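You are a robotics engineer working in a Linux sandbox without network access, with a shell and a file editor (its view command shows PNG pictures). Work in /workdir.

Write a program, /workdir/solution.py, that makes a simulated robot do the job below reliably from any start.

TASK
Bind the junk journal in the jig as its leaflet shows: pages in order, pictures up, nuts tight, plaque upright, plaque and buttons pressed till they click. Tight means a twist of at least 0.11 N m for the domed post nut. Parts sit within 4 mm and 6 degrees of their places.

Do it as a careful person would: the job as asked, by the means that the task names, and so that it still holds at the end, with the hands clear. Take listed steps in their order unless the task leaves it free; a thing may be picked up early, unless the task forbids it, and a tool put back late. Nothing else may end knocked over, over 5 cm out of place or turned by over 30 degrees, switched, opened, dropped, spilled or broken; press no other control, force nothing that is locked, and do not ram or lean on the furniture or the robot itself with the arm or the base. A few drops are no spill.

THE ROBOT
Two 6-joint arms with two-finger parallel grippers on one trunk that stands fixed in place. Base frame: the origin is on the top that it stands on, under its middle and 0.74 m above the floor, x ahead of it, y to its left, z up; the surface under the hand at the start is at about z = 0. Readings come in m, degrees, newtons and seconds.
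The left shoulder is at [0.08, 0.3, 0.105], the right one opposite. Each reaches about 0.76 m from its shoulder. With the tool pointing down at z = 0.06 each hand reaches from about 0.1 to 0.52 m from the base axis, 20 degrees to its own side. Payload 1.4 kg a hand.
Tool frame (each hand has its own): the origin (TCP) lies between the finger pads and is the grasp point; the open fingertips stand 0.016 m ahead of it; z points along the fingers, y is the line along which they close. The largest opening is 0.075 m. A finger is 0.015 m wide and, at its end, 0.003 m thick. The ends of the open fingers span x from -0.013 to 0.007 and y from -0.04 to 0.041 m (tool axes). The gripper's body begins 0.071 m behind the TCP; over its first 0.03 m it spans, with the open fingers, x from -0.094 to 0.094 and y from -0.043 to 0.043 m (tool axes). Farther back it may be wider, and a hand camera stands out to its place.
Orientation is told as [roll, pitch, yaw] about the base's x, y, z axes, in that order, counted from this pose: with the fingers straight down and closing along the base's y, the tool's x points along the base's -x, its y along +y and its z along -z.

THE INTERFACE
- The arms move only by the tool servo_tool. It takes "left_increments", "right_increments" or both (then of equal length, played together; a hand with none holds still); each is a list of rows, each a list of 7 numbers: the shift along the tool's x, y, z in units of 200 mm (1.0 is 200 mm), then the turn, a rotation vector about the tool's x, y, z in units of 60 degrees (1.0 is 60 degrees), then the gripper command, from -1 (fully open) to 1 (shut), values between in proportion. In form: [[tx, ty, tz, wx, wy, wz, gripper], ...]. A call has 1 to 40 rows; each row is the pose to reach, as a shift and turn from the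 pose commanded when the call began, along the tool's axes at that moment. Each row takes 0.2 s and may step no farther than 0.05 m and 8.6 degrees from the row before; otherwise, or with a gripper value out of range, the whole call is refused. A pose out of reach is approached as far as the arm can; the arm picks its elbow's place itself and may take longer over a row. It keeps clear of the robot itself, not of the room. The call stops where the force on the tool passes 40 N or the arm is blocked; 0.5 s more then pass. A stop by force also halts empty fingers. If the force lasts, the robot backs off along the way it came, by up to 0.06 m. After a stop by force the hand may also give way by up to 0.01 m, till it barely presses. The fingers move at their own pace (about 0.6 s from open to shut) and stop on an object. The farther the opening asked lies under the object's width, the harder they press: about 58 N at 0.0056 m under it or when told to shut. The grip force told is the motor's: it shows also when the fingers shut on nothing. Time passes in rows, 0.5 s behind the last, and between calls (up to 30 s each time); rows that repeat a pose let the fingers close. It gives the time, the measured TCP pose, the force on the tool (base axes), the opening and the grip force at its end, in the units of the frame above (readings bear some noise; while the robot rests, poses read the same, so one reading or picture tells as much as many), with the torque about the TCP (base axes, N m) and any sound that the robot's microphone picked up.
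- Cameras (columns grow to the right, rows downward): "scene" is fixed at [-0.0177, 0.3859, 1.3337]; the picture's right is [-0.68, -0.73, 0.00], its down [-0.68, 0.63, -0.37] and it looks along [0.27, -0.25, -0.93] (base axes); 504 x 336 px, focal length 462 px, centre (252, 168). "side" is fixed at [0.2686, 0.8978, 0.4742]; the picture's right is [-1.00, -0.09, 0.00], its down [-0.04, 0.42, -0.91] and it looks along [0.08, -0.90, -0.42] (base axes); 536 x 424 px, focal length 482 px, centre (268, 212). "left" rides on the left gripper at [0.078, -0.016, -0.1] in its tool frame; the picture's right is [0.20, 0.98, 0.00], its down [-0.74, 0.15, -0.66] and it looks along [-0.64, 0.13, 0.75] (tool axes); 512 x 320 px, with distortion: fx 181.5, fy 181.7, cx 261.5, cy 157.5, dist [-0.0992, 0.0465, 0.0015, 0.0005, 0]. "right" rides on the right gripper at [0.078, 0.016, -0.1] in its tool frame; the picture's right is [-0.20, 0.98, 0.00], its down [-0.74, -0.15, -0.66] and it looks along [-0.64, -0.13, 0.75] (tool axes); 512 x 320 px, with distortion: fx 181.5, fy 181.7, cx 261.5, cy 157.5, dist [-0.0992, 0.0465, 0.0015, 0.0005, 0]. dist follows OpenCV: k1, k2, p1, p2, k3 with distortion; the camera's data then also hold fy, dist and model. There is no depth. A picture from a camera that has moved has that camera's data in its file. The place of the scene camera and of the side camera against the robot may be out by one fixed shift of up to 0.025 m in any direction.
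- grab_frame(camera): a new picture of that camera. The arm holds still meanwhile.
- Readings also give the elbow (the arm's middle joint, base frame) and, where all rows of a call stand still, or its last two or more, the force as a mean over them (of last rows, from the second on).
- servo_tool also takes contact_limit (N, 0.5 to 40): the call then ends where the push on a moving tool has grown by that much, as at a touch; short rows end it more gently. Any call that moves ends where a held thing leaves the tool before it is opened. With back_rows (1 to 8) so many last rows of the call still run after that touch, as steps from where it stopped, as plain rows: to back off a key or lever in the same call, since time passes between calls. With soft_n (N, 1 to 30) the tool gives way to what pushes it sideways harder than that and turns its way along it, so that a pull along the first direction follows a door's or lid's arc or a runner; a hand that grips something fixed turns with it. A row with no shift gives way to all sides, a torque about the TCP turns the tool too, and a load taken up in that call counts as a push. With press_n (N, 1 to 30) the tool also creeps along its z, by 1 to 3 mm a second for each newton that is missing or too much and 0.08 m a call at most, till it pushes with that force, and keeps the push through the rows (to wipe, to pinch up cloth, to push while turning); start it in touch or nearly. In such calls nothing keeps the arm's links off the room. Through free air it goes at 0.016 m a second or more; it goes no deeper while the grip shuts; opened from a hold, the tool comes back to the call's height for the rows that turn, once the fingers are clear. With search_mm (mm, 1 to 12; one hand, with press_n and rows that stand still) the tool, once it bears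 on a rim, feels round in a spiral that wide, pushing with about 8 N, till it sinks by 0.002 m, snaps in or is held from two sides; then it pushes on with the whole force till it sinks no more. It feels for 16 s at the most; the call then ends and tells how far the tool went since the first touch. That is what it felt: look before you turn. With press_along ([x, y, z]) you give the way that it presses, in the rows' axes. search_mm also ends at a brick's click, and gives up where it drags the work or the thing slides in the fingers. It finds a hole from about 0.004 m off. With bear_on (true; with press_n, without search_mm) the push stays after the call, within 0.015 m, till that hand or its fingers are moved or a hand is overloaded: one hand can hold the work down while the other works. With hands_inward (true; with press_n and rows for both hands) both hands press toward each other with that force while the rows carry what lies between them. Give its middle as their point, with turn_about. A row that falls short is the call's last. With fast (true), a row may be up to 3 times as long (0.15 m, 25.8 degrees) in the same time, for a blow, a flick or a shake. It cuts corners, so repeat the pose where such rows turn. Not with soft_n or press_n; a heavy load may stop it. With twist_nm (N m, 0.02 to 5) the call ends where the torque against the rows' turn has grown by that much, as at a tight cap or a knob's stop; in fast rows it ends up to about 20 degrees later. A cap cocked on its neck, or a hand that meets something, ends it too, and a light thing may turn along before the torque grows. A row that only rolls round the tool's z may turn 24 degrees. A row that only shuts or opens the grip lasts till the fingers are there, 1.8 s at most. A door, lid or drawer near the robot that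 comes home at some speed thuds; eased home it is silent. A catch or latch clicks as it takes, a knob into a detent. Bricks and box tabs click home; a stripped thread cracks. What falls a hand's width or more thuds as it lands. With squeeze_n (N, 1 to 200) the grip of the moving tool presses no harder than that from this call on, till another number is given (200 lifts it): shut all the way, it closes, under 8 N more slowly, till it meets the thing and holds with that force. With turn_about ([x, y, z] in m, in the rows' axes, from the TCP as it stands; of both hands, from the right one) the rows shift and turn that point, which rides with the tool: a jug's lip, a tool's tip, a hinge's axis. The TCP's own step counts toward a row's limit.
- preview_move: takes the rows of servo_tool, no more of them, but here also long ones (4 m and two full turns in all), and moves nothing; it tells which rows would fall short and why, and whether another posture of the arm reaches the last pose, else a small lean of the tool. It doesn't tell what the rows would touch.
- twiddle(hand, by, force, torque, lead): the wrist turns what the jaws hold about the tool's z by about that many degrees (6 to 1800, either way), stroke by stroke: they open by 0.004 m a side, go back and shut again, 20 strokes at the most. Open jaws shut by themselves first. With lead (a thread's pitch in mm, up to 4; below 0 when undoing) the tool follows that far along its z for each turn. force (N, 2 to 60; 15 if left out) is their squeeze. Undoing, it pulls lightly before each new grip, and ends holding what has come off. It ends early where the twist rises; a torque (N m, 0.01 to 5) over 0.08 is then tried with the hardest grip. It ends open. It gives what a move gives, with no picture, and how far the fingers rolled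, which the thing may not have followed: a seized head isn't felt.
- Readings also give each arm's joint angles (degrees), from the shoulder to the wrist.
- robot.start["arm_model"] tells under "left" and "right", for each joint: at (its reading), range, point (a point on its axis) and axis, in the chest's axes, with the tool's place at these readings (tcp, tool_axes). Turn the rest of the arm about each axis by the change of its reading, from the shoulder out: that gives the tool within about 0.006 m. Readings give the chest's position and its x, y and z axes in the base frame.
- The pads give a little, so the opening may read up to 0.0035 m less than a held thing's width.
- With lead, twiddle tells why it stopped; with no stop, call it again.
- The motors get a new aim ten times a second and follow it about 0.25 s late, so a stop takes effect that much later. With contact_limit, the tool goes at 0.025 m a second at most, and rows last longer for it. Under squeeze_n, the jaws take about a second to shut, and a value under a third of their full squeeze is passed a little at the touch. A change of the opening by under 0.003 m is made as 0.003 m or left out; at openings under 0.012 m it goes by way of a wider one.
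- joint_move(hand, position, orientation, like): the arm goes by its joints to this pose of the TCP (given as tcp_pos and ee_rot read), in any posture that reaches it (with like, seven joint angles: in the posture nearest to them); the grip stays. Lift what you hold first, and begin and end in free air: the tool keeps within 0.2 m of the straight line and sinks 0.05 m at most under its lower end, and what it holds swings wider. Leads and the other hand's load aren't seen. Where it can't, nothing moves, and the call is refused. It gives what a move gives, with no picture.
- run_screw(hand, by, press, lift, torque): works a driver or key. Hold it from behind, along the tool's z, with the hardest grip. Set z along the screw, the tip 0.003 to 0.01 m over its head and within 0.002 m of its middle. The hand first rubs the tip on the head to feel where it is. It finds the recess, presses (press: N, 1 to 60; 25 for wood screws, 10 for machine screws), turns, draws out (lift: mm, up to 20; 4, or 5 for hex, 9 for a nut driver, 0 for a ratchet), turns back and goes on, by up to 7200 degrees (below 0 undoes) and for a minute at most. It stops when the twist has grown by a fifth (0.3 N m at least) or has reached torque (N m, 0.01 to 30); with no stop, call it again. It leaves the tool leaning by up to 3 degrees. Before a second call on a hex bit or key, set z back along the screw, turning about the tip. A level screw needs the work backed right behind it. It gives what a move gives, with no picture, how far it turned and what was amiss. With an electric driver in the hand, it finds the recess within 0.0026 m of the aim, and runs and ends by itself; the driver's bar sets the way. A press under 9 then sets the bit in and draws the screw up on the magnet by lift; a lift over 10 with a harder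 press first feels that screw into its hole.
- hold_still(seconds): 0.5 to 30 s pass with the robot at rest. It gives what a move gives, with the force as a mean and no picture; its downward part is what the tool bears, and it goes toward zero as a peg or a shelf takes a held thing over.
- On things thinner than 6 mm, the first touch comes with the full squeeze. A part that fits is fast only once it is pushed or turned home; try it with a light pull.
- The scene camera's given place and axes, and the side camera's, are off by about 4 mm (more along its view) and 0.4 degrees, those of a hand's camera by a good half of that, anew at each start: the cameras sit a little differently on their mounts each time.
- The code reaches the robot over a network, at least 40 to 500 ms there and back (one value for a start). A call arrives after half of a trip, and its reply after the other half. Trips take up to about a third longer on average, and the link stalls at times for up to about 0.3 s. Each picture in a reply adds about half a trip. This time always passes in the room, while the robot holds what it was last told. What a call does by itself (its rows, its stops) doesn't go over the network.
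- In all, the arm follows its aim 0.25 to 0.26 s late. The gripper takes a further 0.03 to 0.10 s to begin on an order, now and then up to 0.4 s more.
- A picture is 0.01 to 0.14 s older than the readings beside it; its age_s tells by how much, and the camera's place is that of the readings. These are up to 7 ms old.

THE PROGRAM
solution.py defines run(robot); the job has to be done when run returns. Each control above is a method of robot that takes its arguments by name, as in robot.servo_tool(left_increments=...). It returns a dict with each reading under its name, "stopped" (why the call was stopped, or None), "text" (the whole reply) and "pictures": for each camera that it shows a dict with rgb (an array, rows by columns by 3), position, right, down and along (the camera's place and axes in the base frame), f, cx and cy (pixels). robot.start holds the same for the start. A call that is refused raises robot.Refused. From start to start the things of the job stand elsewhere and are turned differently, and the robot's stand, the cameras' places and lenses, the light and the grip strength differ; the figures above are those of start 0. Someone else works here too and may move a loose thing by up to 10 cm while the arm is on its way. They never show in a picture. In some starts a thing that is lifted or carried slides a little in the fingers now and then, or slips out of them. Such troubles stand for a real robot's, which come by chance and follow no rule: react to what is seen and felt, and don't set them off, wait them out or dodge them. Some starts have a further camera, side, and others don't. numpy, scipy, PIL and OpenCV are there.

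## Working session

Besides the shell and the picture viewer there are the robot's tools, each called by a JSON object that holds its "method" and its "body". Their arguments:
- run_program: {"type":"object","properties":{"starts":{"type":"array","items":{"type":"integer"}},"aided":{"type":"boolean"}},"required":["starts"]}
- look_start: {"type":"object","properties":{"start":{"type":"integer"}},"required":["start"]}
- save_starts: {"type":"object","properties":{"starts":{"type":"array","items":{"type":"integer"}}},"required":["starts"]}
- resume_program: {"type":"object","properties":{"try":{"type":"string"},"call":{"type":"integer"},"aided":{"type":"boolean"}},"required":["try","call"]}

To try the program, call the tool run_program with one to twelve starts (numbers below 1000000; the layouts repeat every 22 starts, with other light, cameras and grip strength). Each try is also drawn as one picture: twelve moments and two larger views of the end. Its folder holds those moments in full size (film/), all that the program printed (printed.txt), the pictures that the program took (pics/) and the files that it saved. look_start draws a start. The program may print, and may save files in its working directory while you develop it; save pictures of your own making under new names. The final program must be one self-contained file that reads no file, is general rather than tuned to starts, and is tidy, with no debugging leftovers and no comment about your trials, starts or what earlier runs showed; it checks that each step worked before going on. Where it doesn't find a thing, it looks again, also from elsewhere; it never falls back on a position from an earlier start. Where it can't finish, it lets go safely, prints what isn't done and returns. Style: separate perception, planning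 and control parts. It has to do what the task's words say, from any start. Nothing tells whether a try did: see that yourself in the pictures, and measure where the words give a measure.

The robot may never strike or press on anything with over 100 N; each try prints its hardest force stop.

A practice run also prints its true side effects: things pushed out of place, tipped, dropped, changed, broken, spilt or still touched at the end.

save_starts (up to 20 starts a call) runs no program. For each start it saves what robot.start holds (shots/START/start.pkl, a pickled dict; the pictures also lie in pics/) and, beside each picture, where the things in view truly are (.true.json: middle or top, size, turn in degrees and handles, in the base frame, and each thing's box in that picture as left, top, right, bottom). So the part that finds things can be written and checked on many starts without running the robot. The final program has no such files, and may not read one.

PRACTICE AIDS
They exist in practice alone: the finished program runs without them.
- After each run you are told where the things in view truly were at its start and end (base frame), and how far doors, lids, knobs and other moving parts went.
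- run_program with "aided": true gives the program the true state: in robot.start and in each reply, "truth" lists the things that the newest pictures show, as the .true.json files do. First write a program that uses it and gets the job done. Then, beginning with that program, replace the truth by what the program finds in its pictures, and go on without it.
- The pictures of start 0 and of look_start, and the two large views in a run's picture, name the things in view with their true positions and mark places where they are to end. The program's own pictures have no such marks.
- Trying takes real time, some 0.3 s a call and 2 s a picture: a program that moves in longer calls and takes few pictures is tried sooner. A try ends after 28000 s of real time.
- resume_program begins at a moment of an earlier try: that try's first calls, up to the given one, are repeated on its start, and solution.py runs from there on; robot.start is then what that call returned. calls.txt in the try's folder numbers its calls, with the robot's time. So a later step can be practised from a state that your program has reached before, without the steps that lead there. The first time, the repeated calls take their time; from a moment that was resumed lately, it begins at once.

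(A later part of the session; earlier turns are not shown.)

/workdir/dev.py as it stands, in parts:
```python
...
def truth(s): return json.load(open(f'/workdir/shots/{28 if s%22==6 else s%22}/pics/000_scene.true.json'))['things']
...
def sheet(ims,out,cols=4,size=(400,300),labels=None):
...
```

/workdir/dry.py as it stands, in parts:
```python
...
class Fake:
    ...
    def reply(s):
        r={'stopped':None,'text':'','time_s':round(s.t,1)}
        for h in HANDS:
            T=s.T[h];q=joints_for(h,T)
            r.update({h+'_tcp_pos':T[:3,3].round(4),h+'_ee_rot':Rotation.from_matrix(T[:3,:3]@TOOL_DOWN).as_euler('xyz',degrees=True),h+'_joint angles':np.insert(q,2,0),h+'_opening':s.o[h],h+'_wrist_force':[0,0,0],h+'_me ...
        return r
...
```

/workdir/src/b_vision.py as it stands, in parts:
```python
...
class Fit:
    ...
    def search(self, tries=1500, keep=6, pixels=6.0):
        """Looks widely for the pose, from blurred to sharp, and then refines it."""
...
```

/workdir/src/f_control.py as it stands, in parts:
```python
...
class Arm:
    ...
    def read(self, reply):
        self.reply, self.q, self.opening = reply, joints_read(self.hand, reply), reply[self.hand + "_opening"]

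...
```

```bash
cd /workdir; cat dev.py dry.py m.py solution.py
```

```text
"""development helpers (not part of the final program)"""
import os,re,pickle,json,time,glob
import numpy as np
np.set_printoptions(precision=4,suppress=True,linewidth=170)
def load(ns,*parts):
    for f in sorted(glob.glob('/workdir/src/*.py')):
        if not parts or os.path.basename(f)[0] in parts: exec(compile(open(f).read(),f,'exec'),ns)
def start_no(): return int(re.search(r'start(\d+)',os.getcwd()).group(1))
JIG={0:(.315,.135),1:(.245,.05),2:(.355,.15),3:(.335,.15),4:(.285,.095),5:(.33,.165),6:(.335,-.275),7:(.30,-.275),8:(.31,.16),9:(.345,.145),10:(.275,.10),11:(.29,.17),12:(.27,.085),13:(.325,.03),14:(.325,-.17),15:(.28,-.255),16:(.34,.05),17:(.315,.145),18:(.29,.135),19:(.33,.04),20:(.275,.085),21:(.29,.15)}
def truth(s): return json.load(open(f'/workdir/shots/{28 if s%22==6 else s%22}/pics/000_scene.true.json'))['things']
def draw(fit,scale=3,crop=True,pad=15,vi=0):
    import cv2
    v=fit.views[vi];im=cv2.resize(np.clip(v.rgb,0,255).astype(np.uint8)[...,::-1],None,fx=scale,fy=scale,interpolation=cv2.INTER_CUBIC).copy()
    k=0;UV=None
    for e in fit.edges:
        s=fit.support[k:k+len(e)] if len(fit.offsets) else np.zeros(len(e));k+=len(e)
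        if e.view is not v: continue
        T=fit.T;UV=v.project(e.local@T[:3,:3].T+T[:3,3])
        for (u,w),q in zip(UV,s): cv2.circle(im,(int((u+.5)*scale),int((w+.5)*scale)),1,(0,255,0) if q>.3 else (0,0,255),-1)
    if crop and UV is not None:
        a=np.maximum(UV.min(0)-pad,0)*scale;b=(UV.max(0)+pad)*scale;im=im[int(a[1]):int(b[1]),int(a[0]):int(b[0])]
    return im
def sheet(ims,out,cols=4,size=(400,300),labels=None):
    import cv2
    rows=-(-len(ims)//cols);M=np.zeros((rows*size[1],cols*size[0],3),np.uint8)
    for k,im in enumerate(ims):
        if im is None or not im.size: continue
        s=min(size[0]/im.shape[1],size[1]/im.shape[0]);im=cv2.resize(im,(max(1,int(im.shape[1]*s)),max(1,int(im.shape[0]*s))),interpolation=cv2.INTER_AREA if s<1 else cv2.INTER_CUBIC)
        y,x=k//cols*size[1],k%cols*size[0];M[y:y+im.shape[0],x:x+im.shape[1]]=im
        if labels:
            for c,t in(((0,0,0),3),((0,255,255),1)): cv2.putText(M,str(labels[k]),(x+2,y+13),0,.45,c,t)
    cv2.imwrite(out,M)
class Rec:
    """records all calls and replies"""
    def __init__(s,robot): s.r=robot;s.start=robot.start;s.Refused=robot.Refused;s.log=[('start',{},robot.start)]
    def __getattr__(s,n):
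        def f(**k):
            r=getattr(s.r,n)(**k);s.log.append((n,k,r));return r
        return f
    def save(s): pickle.dump(s.log,open('rec.pkl','wb'))

class Dbg:
    """debug hooks: log file, drawn fits, call counting"""
    def __init__(s,ns,robot=None):
        s.ns=ns;s.n=0;s.t0=time.process_time();s.f=open('log.txt','a');s.robot=robot;os.makedirs('f',exist_ok=True)
        ns.update(note=s.note,show=s.show,show_view=s.show_view)
    def note(s,*a):
        r=s.robot
        print(f'[{getattr(r,"calls",0)} {getattr(r,"t",0):.0f}s c{time.process_time()-s.t0:.0f}]',*[f'{x:.3f}' if isinstance(x,float) else (np.round(x,4) if isinstance(x,np.ndarray) else x) for x in a],file=s.f,flush=True)
    def show(s,fit,tag,*a):
        import cv2
        s.n+=1;d=s.ns['difference'](fit.guess,fit.T)
        s.note(f'#{s.n} {tag} match {fit.match:.2f}/{len(fit.offsets)} d',(d[:3]*1e3).round(1),np.degrees(d[3:]).round(1),*[x.round(1) if isinstance(x,np.ndarray) else x for x in a])
        cv2.imwrite(f'f/{s.n:03d}_{tag}.jpg',draw(fit,2,False),[1,88])
        if s.ns['DEV'].get('keep',1):
            g=dict(fit.__dict__);g['views']=[s.slim(v) for v in fit.views];g['edges']=[];g['shape']=s.dump(fit.shape);g['around']=[(T,s.dump(x)) for T,x in fit.around]
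            pickle.dump(g,open(f'f/{s.n:03d}.pkl','wb'))
    def dump(s,shape): return [(type(x).__name__,x.__dict__) for x in shape]
    def slim(s,v):
        d=dict(v.__dict__);d['rgb']=v.rgb.astype(np.uint8);d.pop('tones');d['robot_depth']=v.robot_depth.astype(np.float16);return d
    def show_view(s,v,tag,*a):
        import cv2
        s.n+=1;s.note(f'#{s.n} {tag}',*a);cv2.imwrite(f'f/{s.n:03d}_{tag}.jpg',v.rgb[...,::-1].astype(np.uint8),[1,92])
        if s.ns['DEV'].get('keep',1): pickle.dump(dict(views=[s.slim(v)]),open(f'f/{s.n:03d}.pkl','wb'))
def unview(ns,d):
    import cv2
    v=ns['View'].__new__(ns['View']);v.__dict__.update(d);v.rgb=v.rgb.astype(np.float32);v.tones=ns['tones'](cv2.GaussianBlur(v.rgb,(0,0),.6));v.robot_depth=v.robot_depth.astype(float);return v
def unfit(ns,path):
    g=pickle.load(open(path,'rb'));vs=[unview(ns,d) for d in g['views']]
    if 'shape' not in g: return vs[0]
    def sh(L):
        o=[]
        for n,d in L: x=ns[n].__new__(ns[n]);x.__dict__.update(d);o.append(x)
        return o
    f=ns['Fit'](vs,sh(g['shape']),g['guess'],g['loose'],[(T,sh(x)) for T,x in g['around']],g['behind']);f.x=g['x'];return f
class Count:
    """counts calls and logs the replies' remarks"""
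    def __init__(s,robot): s.r=robot;s.start=robot.start;s.Refused=robot.Refused;s.calls=0;s.t=0;s.f=open('replies.txt','a');s.last=robot.start
    def __getattr__(s,n):
        def f(**k):
            r=getattr(s.r,n)(**k);s.calls+=1;s.t=r.get('time_s',s.t);s.last=r
            if n!='grab_frame':
                h=k.get('hand') or ('left' if 'left_increments' in k else 'right')
                odd=[l for l in r['text'].splitlines() if not re.match(r'(left|right|chest|time)[_ ][a-z_ \']+:',l)]
                print(s.calls,n,h,{a:(len(b) if a.endswith('ments') else b) for a,b in k.items()},'t',s.t,'stop',r['stopped'],'p',r[h+'_tcp_pos'],'F',r[h+'_wrist_force'],'M',r[h+'_wrist_torque'],'o',r[h+'_opening'],r[h+'_gripper_force'],odd,file=s.f,flush=True)
            return r
        return f
def harness(ns,robot,main):
    import traceback
    robot=Count(robot);d=Dbg(ns,robot)
    try: main(robot)
    except Exception:
        t=traceback.format_exc();d.note(t);print(t.splitlines()[-1])
    print('calls',robot.calls,'t',robot.t,'cpu',round(time.process_time()-d.t0))
"""fake robot: ideal arms, blank pictures, every fit returns its guess. usage: dry.py START"""
import sys,os,pickle,numpy as np
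n=int(sys.argv[1]);d=f'/tmp/dry_start{n}';os.system(f'rm -rf {d}');os.makedirs(d);os.chdir(d)
ns={};exec(open('/workdir/solution.py').read(),ns);globals().update({k:v for k,v in ns.items() if k[0]!='_'})
class Fake:
    class Refused(Exception):pass
    def __init__(s):
        s.start=pickle.load(open(f'/workdir/shots/{n}/start.pkl','rb'));s.T={h:forward(h,joints_read(h,s.start)) for h in HANDS};s.o={h:.075 for h in HANDS};s.t=0
        s.M={h:inverse(s.T[h])@told_pose(s.start['pictures'][h]) for h in HANDS}
    def reply(s):
        r={'stopped':None,'text':'','time_s':round(s.t,1)}
        for h in HANDS:
            T=s.T[h];q=joints_for(h,T)
            r.update({h+'_tcp_pos':T[:3,3].round(4),h+'_ee_rot':Rotation.from_matrix(T[:3,:3]@TOOL_DOWN).as_euler('xyz',degrees=True),h+'_joint angles':np.insert(q,2,0),h+'_opening':s.o[h],h+'_wrist_force':[0,0,0],h+'_mean force':[0,0,0],h+'_wrist_torque':[0,0,0],h+'_gripper_force':0})
        return r
    def servo_tool(s,**k):
        for h in HANDS:
            R=k.get(h+'_increments')
            if R:
                assert len(R)<=40;T0=s.T[h]
                for r in R:
                    T=T0@nudge(np.r_[np.array(r[:3])*.2,np.radians(np.array(r[3:6])*60)]);a=apart(s.T[h],T);assert a[0]<.05 and a[1]<8.6,a;s.T[h]=T;assert joint_room(joints_for(h,T))>-1,joints_for(h,T)
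                s.o[h]=.075*(1-R[-1][6])/2;s.t+=.2*len(R)+.5
        return s.reply()
    def joint_move(s,**k): return s.reply()
    def hold_still(s,**k): return s.reply()
    def twiddle(s,**k): return s.reply()
    def grab_frame(s,camera):
        p=dict(s.start['pictures'][camera])
        if camera in HANDS:
            C=s.T[camera]@s.M[camera];p.update(position=C[:3,3],right=C[:3,0],down=C[:3,1],along=C[:3,2])
        return {'pictures':{camera:p},'time_s':s.t}
F=ns['Fit'];S=F.search
def search(s,*a,**k):
    if s.views[0].f[0]>300: return S(s,*a,**k)
    s.find_edges(3);m=sum(len(e) for e in s.edges);s.likeness=np.ones(m);s.offsets=np.zeros(m);return s
F.search=search
ns['run'](Fake())
"""m.py RUNDIR cols w n1 n2 ... : montage of numbered debug pictures -> v/a.png ; n may be a-b or n@x0,y0,x1,y1 (fractions*100)"""
import sys,glob,cv2,dev
d=glob.glob(f'/workdir/runs/*{sys.argv[1]}')[-1];cols,w=int(sys.argv[2]),int(sys.argv[3]);ims=[];lab=[]
for a in sys.argv[4:]:
    a,_,c=a.partition('@');r=[int(x) for x in a.split('-')]
    for n in range(r[0],r[-1]+1):
        f=glob.glob(f'{d}/f/{n:03d}_*.jpg')[0];im=cv2.imread(f)
        if c:
            x0,y0,x1,y1=[float(x)/100 for x in c.split(',')];H,W=im.shape[:2];im=im[int(y0*H):int(y1*H),int(x0*W):int(x1*W)]
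        ims.append(im);lab.append(f.split('/')[-1][:-4])
dev.sheet(ims,'/workdir/v/a.png',cols,(w,int(w*max(i.shape[0]/i.shape[1] for i in ims))),lab)
import os;os.environ['OPENBLAS_NUM_THREADS']='1'
import sys;sys.path.insert(0,'/workdir')
import dev
DEV={'sheets':11}
dev.load(globals());cv2.setNumThreads(1)
main=run
def run(robot): dev.harness(globals(),robot,main)
```

```bash
cd /workdir; tail -14 runs/013_start0/log.txt | cut -c1-260; echo; tail -6 runs/013_start0/replies.txt | cut -c1-260; echo ----; tail -16 runs/013_start1/log.txt | cut -c1-260; tail -5 runs/013_start1/replies.txt | cut -c1-260; ls runs/013_start0
```

```text
[479 1048s c33] Traceback (most recent call last):
  File "/workdir/dev.py", line 91, in harness
    try: main(robot)
         ~~~~^^^^^^^
  File "/workdir/src/g_task.py", line 206, in run
    Sheet(place, name).bind()
    ~~~~~~~~~~~~~~~~~~~~~~~^^
  File "/workdir/src/g_task.py", line 78, in bind
    self.pick(hold, way_out)
    ~~~~~~~~~^^^^^^^^^^^^^^^
  File "/workdir/src/g_task.py", line 111, in pick
    raise Trouble(f"the {self.name} sheet sticks in its slot")
<run_path>.Trouble: the cover sheet sticks in its slot


473 servo_tool left {'left_increments': 31} t 1040.2 stop None p [0.4999, -0.0304, 0.1417] F [-7.8, 3.3, -2.7] M [-0.09, 0.01, 0.0] o 0.014 0.1 []
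475 servo_tool left {'left_increments': 2} t 1041.7 stop None p [0.5025, -0.04, 0.136] F [-10.3, 3.4, -2.2] M [-0.09, -0.04, -0.06] o 0.014 0.1 []
476 servo_tool left {'left_increments': 7} t 1043.8 stop None p [0.4989, -0.065, 0.1167] F [-5.9, 3.8, -0.8] M [-0.03, 0.02, -0.03] o 0.014 0.1 []
477 servo_tool left {'left_increments': 2} t 1045.1 stop None p [0.5002, -0.0654, 0.1178] F [-5.8, 2.0, -0.3] M [0.02, 0.04, -0.09] o 0.0035 57.9 []
478 servo_tool left {'left_increments': 4} t 1046.6 stop None p [0.4945, -0.0663, 0.1178] F [6.1, -2.4, 2.6] M [0.05, 0.1, -0.04] o 0.0035 58.0 []
479 servo_tool left {'left_increments': 6} t 1048.5 stop None p [0.4944, -0.0649, 0.1344] F [-7.4, 3.4, -4.0] M [-0.07, -0.04, -0.04] o 0.0035 57.9 []
----
[360 826s c26] move l 1 q [ 63.  17. 100.   3.  72. -12.] err [ 0.25 -0.3   0.16  0.03  0.33 -0.38] hd [ 1.  -1.  -0.1  1.   1.  -1. ] mm [-1.3  0.2  1.2] [ 0.09  0.15 -0.16 -0.18 -0.04 -0.12  0.19  0.37  0.46  0.37  0.45  0.34]
[361 828s c26] move l 6 q [ 63.  17.  97.   9.  72. -13.] err [ 0.12 -1.28 -1.29 -0.44  0.21  0.65] hd [ 0.5 -1.  -1.   1.   0.6 -1. ] mm [ 1.  -4.6 21.8] [ 0.09  0.15 -0.16 -0.18 -0.04 -0.12  0.19  0.37  0.46  0.37  0.45  0.34]
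[361 828s c26] Traceback (most recent call last):
  File "/workdir/dev.py", line 91, in harness
    try: main(robot)
         ~~~~^^^^^^^
  File "/workdir/src/g_task.py", line 206, in run
    Sheet(place, name).bind()
    ~~~~~~~~~~~~~~~~~~~~~~~^^
  File "/workdir/src/g_task.py", line 78, in bind
    self.pick(hold, way_out)
    ~~~~~~~~~^^^^^^^^^^^^^^^
  File "/workdir/src/g_task.py", line 111, in pick
    raise Trouble(f"the {self.name} sheet sticks in its slot")
<run_path>.Trouble: the ledger sheet sticks in its slot

357 servo_tool left {'left_increments': 3} t 821.6 stop None p [0.2602, -0.1608, 0.1615] F [-0.1, 1.1, 1.2] M [-0.03, 0.04, -0.02] o 0.014 0.1 []
358 servo_tool left {'left_increments': 7} t 823.8 stop None p [0.2608, -0.1859, 0.1473] F [-1.1, 3.7, -0.9] M [0.05, 0.05, -0.06] o 0.014 0.1 []
359 servo_tool left {'left_increments': 2} t 825.0 stop None p [0.2613, -0.1859, 0.1474] F [-1.3, 4.2, -0.2] M [0.05, -0.02, -0.12] o 0.0003 59.8 []
360 servo_tool left {'left_increments': 1} t 826.0 stop None p [0.2609, -0.1862, 0.148] F [2.3, -0.9, 0.2] M [-0.02, 0.15, -0.12] o 0.0003 60.0 []
361 servo_tool left {'left_increments': 6} t 828.0 stop None p [0.2588, -0.1813, 0.1532] F [-0.7, 1.5, -8.0] M [-0.46, -0.03, -0.2] o 0.0003 60.1 []
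calls.txt
f
film
film.png
log.txt
pics
printed.txt
replies.txt
solution.py
```

View /workdir/start0/pics/000_scene.png

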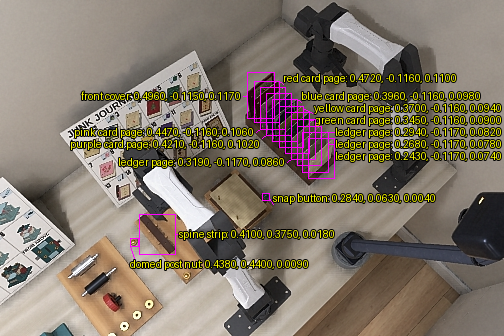

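```bash
cd /workdir; grep -n '#' runs/013_start0/log.txt | tail -4 | cut -c1-200; grep -v '#' runs/013_start0/log.txt | grep move | tail -3 | cut -c1-200;  grep -n '#' runs/013_start1/log.txt | tail -3 | cut -c1-200; ls runs/013_start0/film; n0=$(ls runs/013_start0/f/*.jpg | tail -1); n1=$(ls runs/013_start1/f/*.jpg | tail -1); python3 - <<E
import cv2,dev
ims=[cv2.imread(f) for f in ["$n0","$n1"]]
dev.sheet(ims,'v/a.png',2,(800,500))
E
```

```text
415:[462 1015s c33] #114 over match 0.61/141 d [ 0.2 -0.1  1.9] [-0.4 -0.   0. ] ledger [ 0.7  0.3 65.5  0.7  0.3 65.8]
422:[470 1028s c33] #115 laid match 0.60/134 d [-0.7  0.7  1.1] [-0.1  0.   0. ] ledger [-0.8  0.7 54.6 -0.8  0.7 54.6]
425:[474 1040s c33] #116 rack match 0.48/111 d [ 1.6 -0.4  1.4] [-0.2 -0.1 -0.2]
426:[474 1040s c33] #117 slot match 0.56/47 d [-0.  0.  0.] [-0.   0.1  0. ] 10
[476 1044s c33] move l 7 q [ 28.  50.  48.  47.  36. -42.] err [-0.01 -0.02 -0.39 -0.31 -0.04  0.13] hd [ 1.   1.   0.6 -1.   1.   1. ] mm [ 1.6 -0.9  3.1] [ 0.02  0.28 -0.18 -0.21  0.15  0.06  0.18  
[478 1047s c33] move l 4 q [ 29.  44.  59.  38.  39. -43.] err [ 0.09 -0.88  1.06 -0.64  0.6  -0.32] hd [ 1. -1.  1. -1.  1. -1.] mm [-0.3  0.9  2. ] [ 0.01  0.27 -0.21 -0.28  0.14  0.08  0.18  0.45  
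[479 1048s c33] move l 6 q [ 29.  45.  54.  43.  40. -44.] err [-0.05 -0.66 -0.91  0.57 -0.39 -0.15] hd [ 0.8  1.  -1.   1.   0.9 -1. ] mm [-0.2 -0.4 11.4] [ 0.01  0.27 -0.21 -0.28  0.14  0.08  0.18  
313:[352 808s c26] #81 laid match 0.19/248 d [-0.4  0.5  0.4] [-0.   0.  -0.5] pink [-0.1  0.8 49.9 -0.1  0.1 49.9]
316:[356 820s c26] #82 rack match 0.48/349 d [-2.8 -2.   0.5] [-0.2  0.1 -0.4]
317:[356 820s c26] #83 slot match 0.37/94 d [-0.  -0.   5.7] [-0.  -4.5 -0. ] 2
00_0s.png
01_47s.png
02_82s.png
03_122s.png
04_179s.png
05_254s.png
06_316s.png
07_443s.png
08_616s.png
09_811s.png
10_899s.png
11_1049s.png
```

View /workdir/v/a.png

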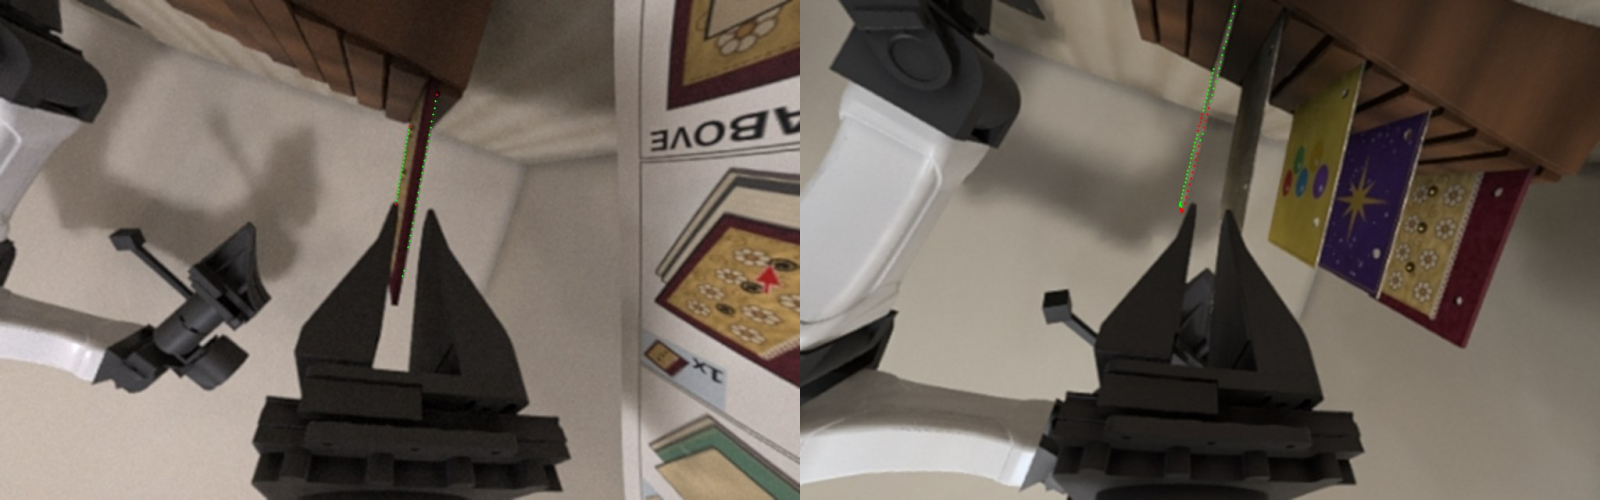

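View /workdir/runs/013_start0/film.png

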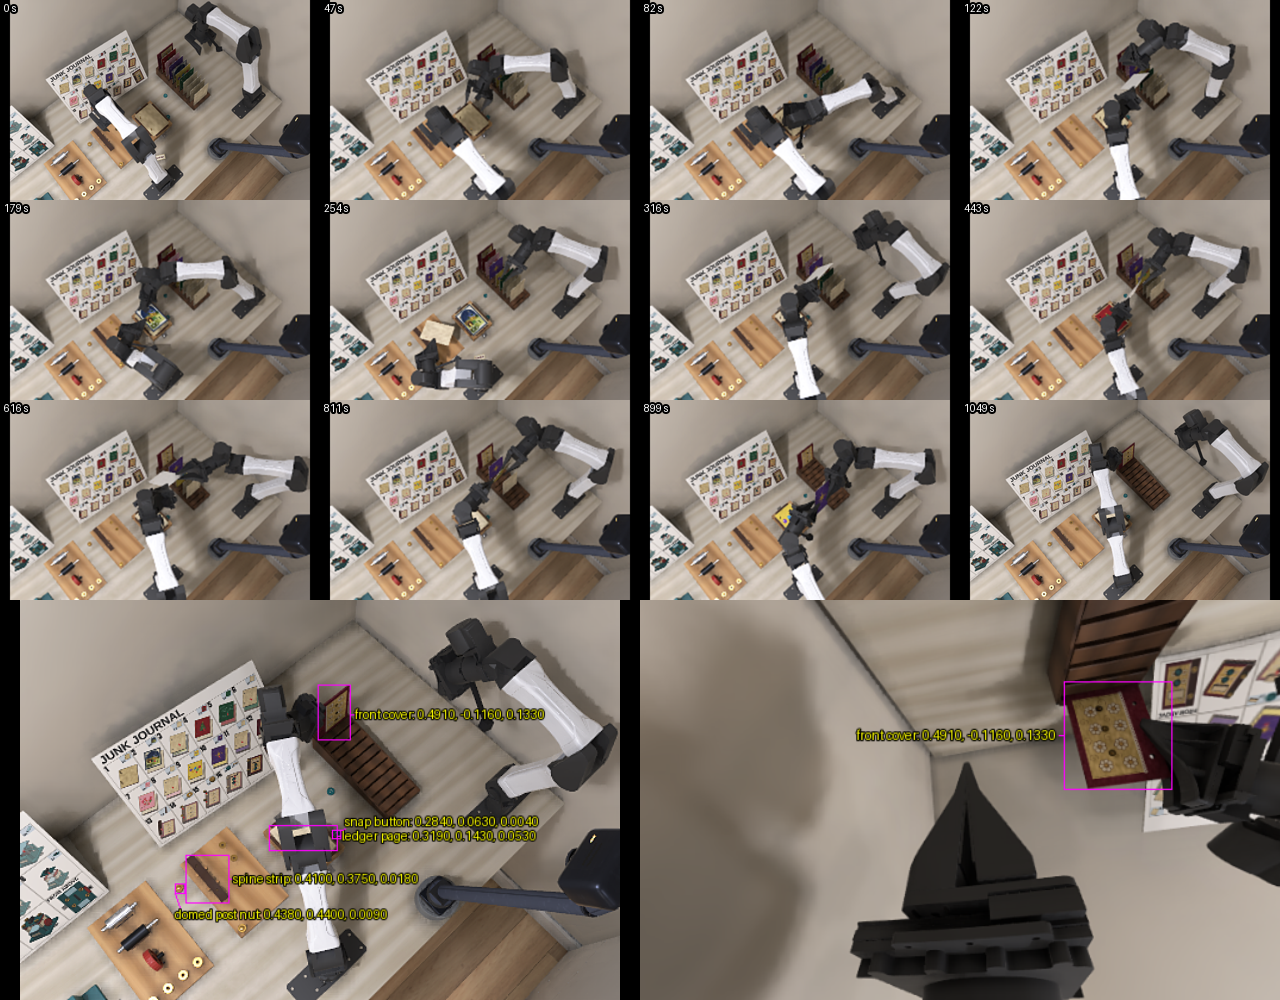

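```bash
cd /workdir; python3 - <<'E'
import dev,re
for t in dev.truth(1):
    if 'page' in t['name'] or 'cover' in t['name']: print({k:v for k,v in t.items() if k not in('box',)})
for s in (0,7,1,25):
    L=open(f'runs/013_start{s}/log.txt').read().splitlines()
    for i,l in enumerate(L):
        if ' slot match' in l:
            try: print(s,l.split('] ',1)[1][:70],'|',L[i+3].split('move ')[1][0],[re.search(r'mm (\[.*?\])',L[i+k]).group(1) for k in (2,3,4)])
            except Exception as e: pass
E
```

```text
{'name': 'blue card page', 'centre': [0.373, -0.212, 0.098], 'size': [0.096, 0.136, 0.001], 'yaw': -83.0, 'tilt': 84, 'foot_top_z': [0.03, 0.165]}
{'name': 'ledger page', 'centre': [0.222, -0.234, 0.074], 'size': [0.096, 0.136, 0.001], 'yaw': -83.0, 'tilt': 84, 'foot_top_z': [0.006, 0.141]}
{'name': 'red card page', 'centre': [0.449, -0.203, 0.11], 'size': [0.096, 0.136, 0.001], 'yaw': -83.0, 'tilt': 84, 'foot_top_z': [0.042, 0.177]}
{'name': 'green card page', 'centre': [0.323, -0.219, 0.09], 'size': [0.096, 0.136, 0.001], 'yaw': -83.0, 'tilt': 84, 'foot_top_z': [0.022, 0.157]}
{'name': 'ledger page', 'centre': [0.247, -0.229, 0.078], 'size': [0.096, 0.136, 0.001], 'yaw': -83.0, 'tilt': 84, 'foot_top_z': [0.01, 0.145]}
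{'name': 'pink card page', 'centre': [0.424, -0.206, 0.106], 'size': [0.096, 0.136, 0.001], 'yaw': -83.0, 'tilt': 84, 'foot_top_z': [0.038, 0.173]}
{'name': 'ledger page', 'centre': [0.267, -0.226, 0.082], 'size': [0.096, 0.136, 0.001], 'yaw': -83.0, 'tilt': 88, 'foot_top_z': [0.012, 0.151]}
{'name': 'yellow card page', 'centre': [0.348, -0.215, 0.094], 'size': [0.096, 0.136, 0.001], 'yaw': -83.0, 'tilt': 84, 'foot_top_z': [0.026, 0.161]}
{'name': 'purple card page', 'centre': [0.399, -0.209, 0.102], 'size': [0.096, 0.136, 0.001], 'yaw': -83.0, 'tilt': 84, 'foot_top_z': [0.034, 0.169]}
{'name': 'ledger page', 'centre': [0.298, -0.224, 0.086], 'size': [0.096, 0.136, 0.001], 'yaw': -83.0, 'tilt': 84, 'foot_top_z': [0.018, 0.153]}
{'name': 'front cover', 'centre': [0.466, -0.198, 0.117], 'size': [0.102, 0.142, 0.007], 'yaw': -82.0, 'tilt': 90, 'foot_top_z': [0.046, 0.188]}
0 #17 slot match 0.62/94 d [ 0.  -0.1  0.1] [ 0.  -0.1  0. ] 6 | l ['[ 0.  -0.1  0.6]', '[-1.   1.6  1.3]', '[-0.3  0.5  2.9]']
0 #27 slot match 0.42/80 d [0.  0.1 0.3] [ 0.  -0.1  0. ] 0 | r ['[ 1.1  0.4 -1.5]', '[ 0.8 -0.1 -2.1]', '[0.6 0.3 1.5]']
0 #37 slot match 0.55/96 d [ 0.  -0.2  0.1] [ 0.   0.1 -0. ] 9 | l ['[-0.4  0.5 -0.5]', '[-1.8  1.1  1.3]', '[-1.8  0.5  6.4]']
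0 #47 slot match 0.70/90 d [-0.   0.1 -0.1] [-0.  -0.1  0. ] 4 | r ['[-0.4  0.5  0.6]', '[-0.8 -0.3  0.5]', '[0.2 0.5 2.9]']
0 #57 slot match 0.48/84 d [-0.  -0.   0.1] [ 0.  -0.1  0. ] 1 | r ['[-0.7 -0.2 -1.4]', '[-0.6  0.7  0.4]', '[-0.3  0.5  1.8]']
0 #66 slot match 0.57/95 d [ 0.  -0.1 -0.1] [-0.  -0.1  0. ] 8 | l ['[0.8 0.8 0.1]', '[-2.3  2.   2. ]', '[-2.3  2.   7.2]']
0 #77 slot match 0.42/83 d [0.  0.1 0.2] [ 0. -0.  0.] 2 | r ['[-1.9  0.2 -0.5]', '[-0.8  0.3  1.8]', '[0.3 0.7 1.9]']
0 #87 slot match 0.43/40 d [-0.   0.  -0.2] [ 0.   0.4 -0. ] 5 | r ['[0.9 0.3 0. ]', '[-0.   0.6  0.4]', '[0.6 0.4 1.4]']
0 #97 slot match 0.48/22 d [-0.  -0.  -0.3] [-0.   0.3  0. ] 7 | r ['[-0.4  0.6  0.1]', '[-1.1 -0.4 -0.3]', '[-0.2 -0.5 -0.6]']
0 #107 slot match 0.41/33 d [0.  0.  1.6] [ 0.  -1.1  0. ] 3 | r ['[-1.2 -1.3 -1.6]', '[ 0.1 -0.   0.9]', '[-0.4 -0.3 -0.1]']
0 #117 slot match 0.56/47 d [-0.  0.  0.] [-0.   0.1  0. ] 10 | l ['[ 1.6 -0.9  3.1]', '[-0.3  0.9  2. ]', '[-0.2 -0.4 11.4]']
7 #17 slot match 0.58/75 d [-0.  -0.1  0.1] [-0.  -0.1  0. ] 6 | r ['[ 0.1  0.1 -0.5]', '[-0.9  0.7  0.1]', '[-0.  -0.8  0.5]']
7 #26 slot match 0.55/84 d [ 0.  -0.3  0.2] [ 0.  -0.1  0. ] 0 | r ['[ 0.1  0.4 -0.4]', '[-0.6 -0.  -0.6]', '[-0.1 -0.5  0.5]']
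7 #35 slot match 0.70/83 d [ 0.  -0.6 -0.3] [-0. -0. -0.] 9 | r ['[-0.9 -0.2  0.8]', '[-0.5  0.2  1. ]', '[-0.5  0.5  0.8]']
7 #46 slot match 0.56/85 d [ 0.  -0.7  0.3] [0.  0.1 0. ] 4 | r ['[ 0.3  0.1 -0.4]', '[-0.3 -0.7  1.5]', '[-0.2 -0.3  0.9]']
7 #59 slot match 0.60/80 d [ 0.  -0.5  0.2] [-0.  -0.1  0. ] 1 | r ['[-0.2  1.  -0.2]', '[-0.5  0.1  0.3]', '[-0.4 -1.1  1. ]']
7 #68 slot match 0.46/93 d [-0.  0.  0.] [0.  0.1 0. ] 8 | r ['[-0.6 -0.1 -0.3]', '[-0.4  0.4  1.5]', '[-0.1 -0.   0.2]']
7 #79 slot match 0.61/82 d [ 0.  -0.5  0.1] [ 0.  -0.1 -0. ] 2 | r ['[-1.4 -0.8 -0.9]', '[-0.6  0.4  0.8]', '[-0.  -0.2  0.8]']
7 #88 slot match 0.52/87 d [ 0.  -0.7  0.1] [-0.  0.  0.] 5 | r ['[ 0.3  0.  -0.9]', '[-0.8  0.3  1.2]', '[-0.  -0.3  0.6]']
7 #98 slot match 0.50/73 d [ 0.  -0.1  0.1] [-0. -0. -0.] 7 | r ['[-0.   0.8  0.6]', '[-0.5 -0.   0.1]', '[0.1 0.2 0.7]']
7 #108 slot match 0.49/86 d [ 0.1 -0.9 -0.1] [-0.  -0.1  0. ] 3 | r ['[ 0.6  0.1 -0.1]', '[-0.6 -0.3  0.2]', '[-0.6 -0.5  0.3]']
1 #17 slot match 0.56/91 d [ 0.  -0.2 -0. ] [-0.   0.1 -0. ] 6 | l ['[ 1.   0.3 -2. ]', '[-1.2  0.9  1.7]', '[-1.2 -0.1  5.4]']
1 #27 slot match 0.39/92 d [-0.1 -0.1  0.1] [ 0.  -0.1 -0. ] 0 | l ['[ 0.6 -1.  -1.5]', '[-1.2  0.8  1.5]', '[-0.7  1.2  4.5]']
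1 #39 slot match 0.56/92 d [ 0.   0.1 -0.5] [0. 0. 0.] 9 | l ['[-0.6 -0.6 -0.9]', '[-1.4  1.1  1.5]', '[-1.1  0.5  7.2]']
1 #49 slot match 0.59/91 d [-0.  -0.1 -0.1] [-0.  0. -0.] 4 | l ['[-0.7  0.1 -2.7]', '[-1.   1.5  1.1]', '[-0.9  0.3  5.9]']
1 #60 slot match 0.39/92 d [-0.  -0.1  0.4] [ 0.  -0.1  0. ] 1 | l ['[ 1.1 -0.6 -1.5]', '[-0.2  2.3  1.5]', '[-0.8  1.   4.6]']
1 #72 slot match 0.50/91 d [ 0. -0.  0.] [0. 0. 0.] 8 | l ['[ 0.3 -0.3 -2.1]', '[-1.4  1.3  1.4]', '[-1.2  1.   8.3]']
1 #83 slot match 0.37/94 d [-0.  -0.   5.7] [-0.  -4.5 -0. ] 2 | l ['[ 0.8 -1.2 -0.7]', '[-1.3  0.2  1.2]', '[ 1.  -4.6 21.8]']
25 #17 slot match 0.47/92 d [ 0.   0.1 -0.4] [-0.   0.1  0. ] 6 | l ['[ 0.6 -0.2 -0.3]', '[-0.   0.2  1.5]', '[ 0.4 -0.9  0.7]']
25 #27 slot match 0.53/97 d [0. 0. 0.] [-0. -0. -0.] 0 | l ['[-0.8 -2.2  1.5]', '[0.6 0.3 1.6]', '[0.7 0.1 2.5]']
```

```bash
cd /workdir; grep '#' runs/013_start25/log.txt | sed -n '15,40p' | cut -c1-150; tail -12 runs/013_start25/replies.txt | cut -c1-200; ls runs/013_start25/film
```

```text
[36 105s c8] #15 rack match 0.62/690 d [-0.8  2.  -0.6] [ 0.1  0.2 -0.6]
[40 120s c9] #16 rack match 0.62/643 d [-1.9 -0.1  0.4] [-0.1  0.  -0.4]
[40 120s c9] #17 slot match 0.47/92 d [ 0.   0.1 -0.4] [-0.   0.1  0. ] 6
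[47 134s c9] #18 out
[51 149s c10] #19 held_blue match 0.45/134 d [ 2.1 -0.7  0.8] [ 0.1  0.1 -0.3]
[60 172s c10] #20 held_blue match 0.50/376 d [ 1.9  0.7 -4.8] [ 0.5 -0.3  0.9]
[69 204s c11] #21 jig match 0.49/433 d [-0.3  0.  -0.1] [-0.1 -0.   0. ]
[71 208s c11] #22 over match 0.38/436 d [ 2.2  0.3 -0.2] [-0.1  0.   0.2] blue [ 0.2 -0.9 97.8  0.1  0.1 95.6]
[74 213s c11] #23 over match 0.37/403 d [-0.4 -0.2 -0.3] [ 0.1  0.  -0.1] blue [ 0.1 -0.7 75.6  0.1 -1.1 76.2]
[76 216s c11] #24 over match 0.34/398 d [ 0.4 -0.4  0.1] [-0.  0. -0.] blue [-0.2 -0.  69.3 -0.2 -1.6 72.2]
[84 232s c11] #25 laid match 0.31/338 d [-0.5  0.2 -0.6] [ 0.1  0.  -0.1] blue [-0.4  0.3 44.  -0.4  0.2 43.9]
[88 250s c12] #26 rack match 0.72/466 d [ 0.4 -0.3  0.9] [-0.2  0.3  0.2]
[88 250s c12] #27 slot match 0.53/97 d [0. 0. 0.] [-0. -0. -0.] 0
[95 262s c12] #28 out
[100 280s c13] #29 held_ledger match 0.51/169 d [-0.4  0.   0.6] [-0.1  0.2 -0.4]
91 servo_tool left {'left_increments': 2} t 256.0 stop None p [0.1804, -0.1503, 0.1532] F [-0.7, 2.9, 0.5] M [0.03, -0.03, 0.04] o 0.0003 57.1 []
92 servo_tool left {'left_increments': 4} t 257.8 stop None p [0.1679, -0.1541, 0.1546] F [1.3, 0.7, -3.0] M [-0.07, 0.04, -0.06] o 0.0003 57.2 []
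93 servo_tool left {'left_increments': 6} t 260.0 stop None p [0.1682, -0.1532, 0.1801] F [0.9, 0.2, -3.4] M [-0.1, 0.02, -0.02] o 0.0003 56.7 []
94 servo_tool left {'left_increments': 12} t 261.6 stop None p [0.1687, -0.152, 0.2048] F [0.4, 0.1, -3.4] M [-0.04, 0.02, -0.04] o 0.0003 57.1 ['left hand out of reach, approached as far as the arm c
96 servo_tool right {'right_increments': 25} t 268.7 stop None p [0.3244, -0.2992, 0.234] F [1.6, 0.3, 2.3] M [0.02, -0.06, -0.03] o 0.0 42.7 []
97 servo_tool left {'left_increments': 26} t 274.5 stop None p [0.3031, 0.0751, 0.2387] F [-0.4, -0.2, 1.6] M [0.04, 0.0, -0.01] o 0.0003 57.1 ['left hand out of reach, approached as far as the arm ca
98 servo_tool right {'right_increments': 2} t 276.1 stop None p [0.3231, -0.3004, 0.2329] F [0.4, 0.9, -0.6] M [0.03, -0.04, 0.0] o 0.02 0.1 []
99 servo_tool right {'right_increments': 16} t 280.5 stop None p [0.4216, -0.0144, 0.2743] F [-0.6, -0.2, 0.0] M [-0.06, -0.03, 0.02] o 0.02 0.0 []
101 servo_tool right {'right_increments': 17} t 285.8 stop None p [0.3886, -0.0309, 0.2441] F [4.2, 1.6, 1.8] M [-0.06, 0.09, -0.1] o 0.02 0.1 []
102 servo_tool right {'right_increments': 7} t 288.2 stop None p [0.3973, -0.0014, 0.2229] F [1.6, -1.4, 2.2] M [0.0, 0.05, 0.07] o 0.02 0.1 []
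103 servo_tool right {'right_increments': 2} t 289.8 stop None p [0.3979, -0.0013, 0.2222] F [-2.1, -1.0, 0.9] M [0.02, 0.02, 0.09] o 0.0 57.6 []
104 servo_tool left {'left_increments': 2} t 291.4 stop None p [0.3032, 0.0754, 0.2371] F [-1.3, 0.3, 1.1] M [0.01, -0.05, -0.03] o 0.0205 0.0 []
00_0s.png
01_19s.png
02_38s.png
03_60s.png
04_88s.png
05_101s.png
06_125s.png
07_149s.png
08_179s.png
09_221s.png
10_250s.png
11_292s.png
```

View /workdir/runs/013_start25/film.png

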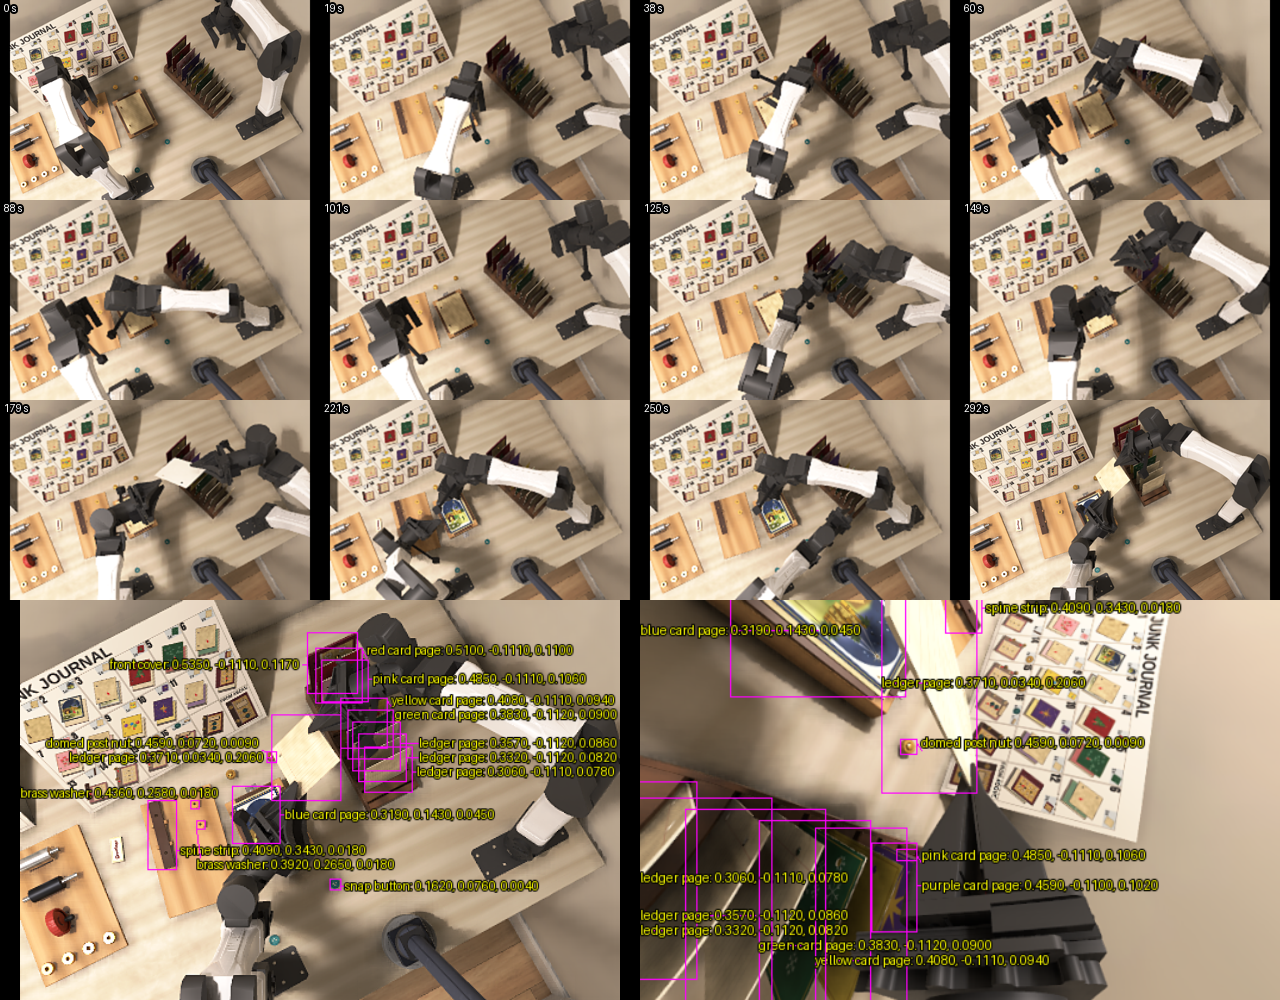

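```bash
cd /workdir; grep -n 'out of reach' runs/013_start*/replies.txt | cut -c1-420 | head; grep -A5 '#27 slot' runs/013_start25/log.txt | tail -2 | cut -c1-220; grep -B1 -A3 '#28 out' runs/013_start25/log.txt | cut -c1-220; tail -8 runs/013_start25/log.txt | cut -c1-150
```

```text
runs/013_start25/replies.txt:69:94 servo_tool left {'left_increments': 12} t 261.6 stop None p [0.1687, -0.152, 0.2048] F [0.4, 0.1, -3.4] M [-0.04, 0.02, -0.04] o 0.0003 57.1 ['left hand out of reach, approached as far as the arm can: row 3 (row 3: the arm would meet the other arm; short by 0.008 m and 0.0 degrees)']
runs/013_start25/replies.txt:71:97 servo_tool left {'left_increments': 26} t 274.5 stop None p [0.3031, 0.0751, 0.2387] F [-0.4, -0.2, 1.6] M [0.04, 0.0, -0.01] o 0.0003 57.1 ['left hand out of reach, approached as far as the arm can: row 24 (row 24: joint 4 at its end (1 is at the shoulder); short by 0.029 m and 6.0 degrees)']
[93 260s c12] move l 6 q [ 80.  -2. 135. -39.  98.   1.] err [-0.16 -0.32 -0.32  0.6  -0.23 -0.18] hd [ 0.4 -1.  -1.   1.   0.4 -1. ] mm [0.7 0.1 2.5] [ 0.08 -0.03 -0.21  0.08 -0.02  0.1   0.29  0.34  0.48  0.31  0.5   0
[94 262s c12] move l 12 q [ 79.  -5. 132. -32.  98.   1.] err [ -0.51  -5.02 -21.24  26.1   -0.63  -0.26] hd [-1. -1. -1.  1. -1. -1.] mm [  0.9   0.2 110.1] [ 0.08 -0.03 -0.21  0.08 -0.02  0.1   0.29  0.34  0.48  0.31  
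[94 262s c12] move l 12 q [ 79.  -5. 132. -32.  98.   1.] err [ -0.51  -5.02 -21.24  26.1   -0.63  -0.26] hd [-1. -1. -1.  1. -1. -1.] mm [  0.9   0.2 110.1] [ 0.08 -0.03 -0.21  0.08 -0.02  0.1   0.29  0.34  0.48  0.31  
[95 262s c12] #28 out
[96 269s c13] move r 25 q [  0. -20. 100.  65.  90.   0.] err [-0.29 -0.23  0.32  0.23 -0.3  -0.4 ] hd [-1. -1.  1.  1.  1. -1.] mm [-2.1 -0.7 -1.2] [-0.02  0.19 -0.18 -0.1  -0.13  0.09  0.33  0.48  0.34  0.49  0.45  0.3
[97 274s c13] move l 26 q [ 32. -18. 171. -88.  57. -45.] err [ -4.72 -18.71 -14.84  39.59  -1.96   7.46] hd [-1.  1.  1.  1. -1.  1.] mm [15.9 11.1 53.6] [ 0.08 -0.03 -0.21  0.08 -0.02  0.1   0.29  0.34  0.48  0.31  0.5
[99 280s c13] move r 16 q [ 30.  23.  51.  80.  81. 108.] err [-0.13 -0.26  0.18 -0.05  0.21 -0.29] hd [ 1.  1. -1.  1. -1.  1.] mm [ 0.  -1.7  0.7] [-0.06  0.14 -0.09  0.04 -0.17 -0.01  0.34  0.5   0.39  0.53  0.45  0.3
    hold = self.pass_on(next_holds(self.name, hold, wanted))
  File "/workdir/src/g_task.py", line 137, in pass_on
    giver.glide(backed(giver.tool, 0.045), 0.008)
    ~~~~~~~~~~~^^^^^^^^^^^^^^^^^^^^^^^^^^^^^^^^^^
  File "/workdir/src/f_control.py", line 106, in glide
    raise Trouble(f"the {self.hand} arm can't go straight there")
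<run_path>.Trouble: the left arm can't go straight there
```

```bash
cd /workdir
tail -32 runs/013_start7/log.txt | grep -v '^ ' | cut -c1-175 | sed 's/ q \[.*hd \[[^]]*\]//' ; for s in 0 7 1; do grep -h ' over \| laid \|push short' runs/013_start$s/log.txt | awk '/push short/{print prev " | " $0} {prev=$0}' | sed 's/.*\] \([a-z]* \[.*\) | .*push/\1 push/' | cut -c1-120; done
```

```text
[452 965s c34] move l 56 mm [-0.1  0.4 -3. ] [-0.08 -0.22 -0.51  0.15 
[454 969s c34] move r 12 mm [-1.5  0.8  1. ] [-0.02  0.11 -0.16  0.04 
[455 969s c34] #111 jig match 0.32/449 d [ 0.1 -0.8 -0.5] [-0.   0.   0.2]
[455 969s c34] learnt right left over [0.0007 0.1572] zero [-0.2  0.6  0.   2.4 -0.5 -1.3] seat [ 0.0038  0.0015 -0.0024]
[456 973s c34] move l 12 mm [-1.1 -2.   5.5] [-0.08 -0.14 -0.46  0.18 
[457 973s c34] #112 over match 0.51/168 d [1.2 4.1 0.9] [-0.2  0.   0.2] ledger [ 2.2  5.6 97.9  2.2  6.1 96.7]
[458 974s c34] move l 4 mm [-0.4  0.8 -1.7] [ 0.   -0.23 -0.54  
[459 976s c34] move l 5 mm [-0.3  0.9 -1. ] [ 0.01 -0.22 -0.48  
[460 976s c34] #113 over match 0.57/151 d [-0.4  0.2  0.7] [-0.1  0.  -0. ] ledger [-0.2 -0.7 76.7 -0.2 -0.8 76.2]
[461 978s c34] move l 7 mm [ 0.   1.4 -7.2] [ 0.01 -0.22 -0.45  
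[462 978s c35] #114 over match 0.58/151 d [0.2 0.  1. ] [-0.1  0.  -0. ] ledger [ 0.2 -1.4 72.9  0.2 -1.6 73.3]
[464 982s c35] move l 7 mm [-0.7  1.1 -2.8] [ 0.01 -0.22 -0.45  
[465 983s c35] move l 4 mm [-0.9  0.3 -1.4] [ 0.01 -0.16 -0.39  0.09  
[467 986s c35] move l 4 mm [-1.1 -0.3 -0.9] [ 0.02 -0.14 -0.35  
[468 988s c35] move l 7 mm [ -2.2   4.5 -18. ] [ 0.06 -0.1
[468 988s c35] push short [ -2.2   4.5 -18. ]
[469 989s c35] move l 5 mm [-0.5  0.2  0.1] [ 0.06 -0.14 -
[470 989s c35] #115 laid match 0.22/147 d [ 0.1 -0.2  0.1] [-0. -0. -0.] ledger [ 0.1 -0.2 53.5  0.1 -0.2 53.6]
[470 989s c35] Traceback (most recent call last):
<run_path>.Trouble: not down

blue [-0.3  0.2 65.4 -0.3  0.1 65.5] push short [-0.4  0.1 -2.1]
ledger [ 0.6  0.2 64.9  0.6 -0.3 65.5] push short [-1.1 -0.8 -1.8]
red [ 0.2 -0.6 64.9  0.2 -0.8 65.3] push short [-0.2 -0.5 -2.1]
green [-0.5 -0.2 65.5 -0.5  0.1 65.4] push short [ 0.2  0.1 -1.9]
ledger [ 0.  -0.4 64.1  0.  -0.6 64.1] push short [ 0.1  1.4 -1.3]
pink [-0.4  1.  63.8 -0.4  0.8 64.1] push short [-0.1 -0.5 -1.8]
ledger [ 0.3  0.2 65.4  0.3  0.5 66.2] push short [-1.5 -0.8 -1.3]
yellow [-1.  -0.5 65.6 -1.  -0.8 65.7] push short [-1.5  0.3 -1.6]
purple [-1.   0.2 65.2 -1.   0.2 65.4] push short [-1.4  0.7 -1.2]
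ledger [ 0.7  0.3 65.5  0.7  0.3 65.8] push short [ 0.3 -0.6 -1.2]
blue [-0.9 -0.4 64.  -0.9 -0.3 63.4] push short [ 0.4  0.6 -1.8]
ledger [-0.2 -0.7 72.5 -0.2 -1.1 73.3] push short [-0.7  1.9 -2.2]
red [-0.9 -0.2 65.1 -0.9 -0.4 64.8] push short [ 0.9  0.5 -2. ]
green [-0.4 -0.6 72.2 -0.4 -0.5 73. ] push short [ 0.5  0.5 -0.9]
ledger [-0.4 -0.5 72.5 -0.4 -1.  73.6] push short [ 0.1  0.7 -1.9]
pink [ 0.8 -0.7 70.8  0.8 -1.  71.6] push short [ 0.3  0.6 -0.9]
ledger [-0.8 -0.  65.5 -0.8 -0.1 65.1] push short [-0.7  1.  -2.9]
yellow [ 0.2 -1.1 66.7  0.2 -1.  66.6] push short [ 0.8  0.3 -0.6]
purple [-0.8 -0.4 65.3 -0.8 -0.9 65.2] push short [-0.1  0.7 -1.3]
ledger [ 0.2 -1.4 72.9  0.2 -1.6 73.3] push short [ -2.2   4.5 -18. ]
blue [ 1.  -0.6 64.   1.  -0.7 64.6] push short [-1.   1.3 -1.2]
ledger [-0.3  0.3 64.5 -0.3 -0.4 64.7] push short [-0.4  0.2 -0.8]
red [-0.5 -0.1 64.5 -0.5 -0.3 64.2] push short [ 0.4  0.5 -1.1]
green [ 0.1  0.1 64.7  0.1  0.1 64.6] push short [ 0.4 -0.3 -0.5]
ledger [-0.1 -0.1 69.  -0.1 -0.6 70. ] push short [-0.3  0.5 -0.4]
pink [-0.2  0.7 64.1 -0.2  0.5 64. ] push short [ 0.1  0.8 -1. ]
```

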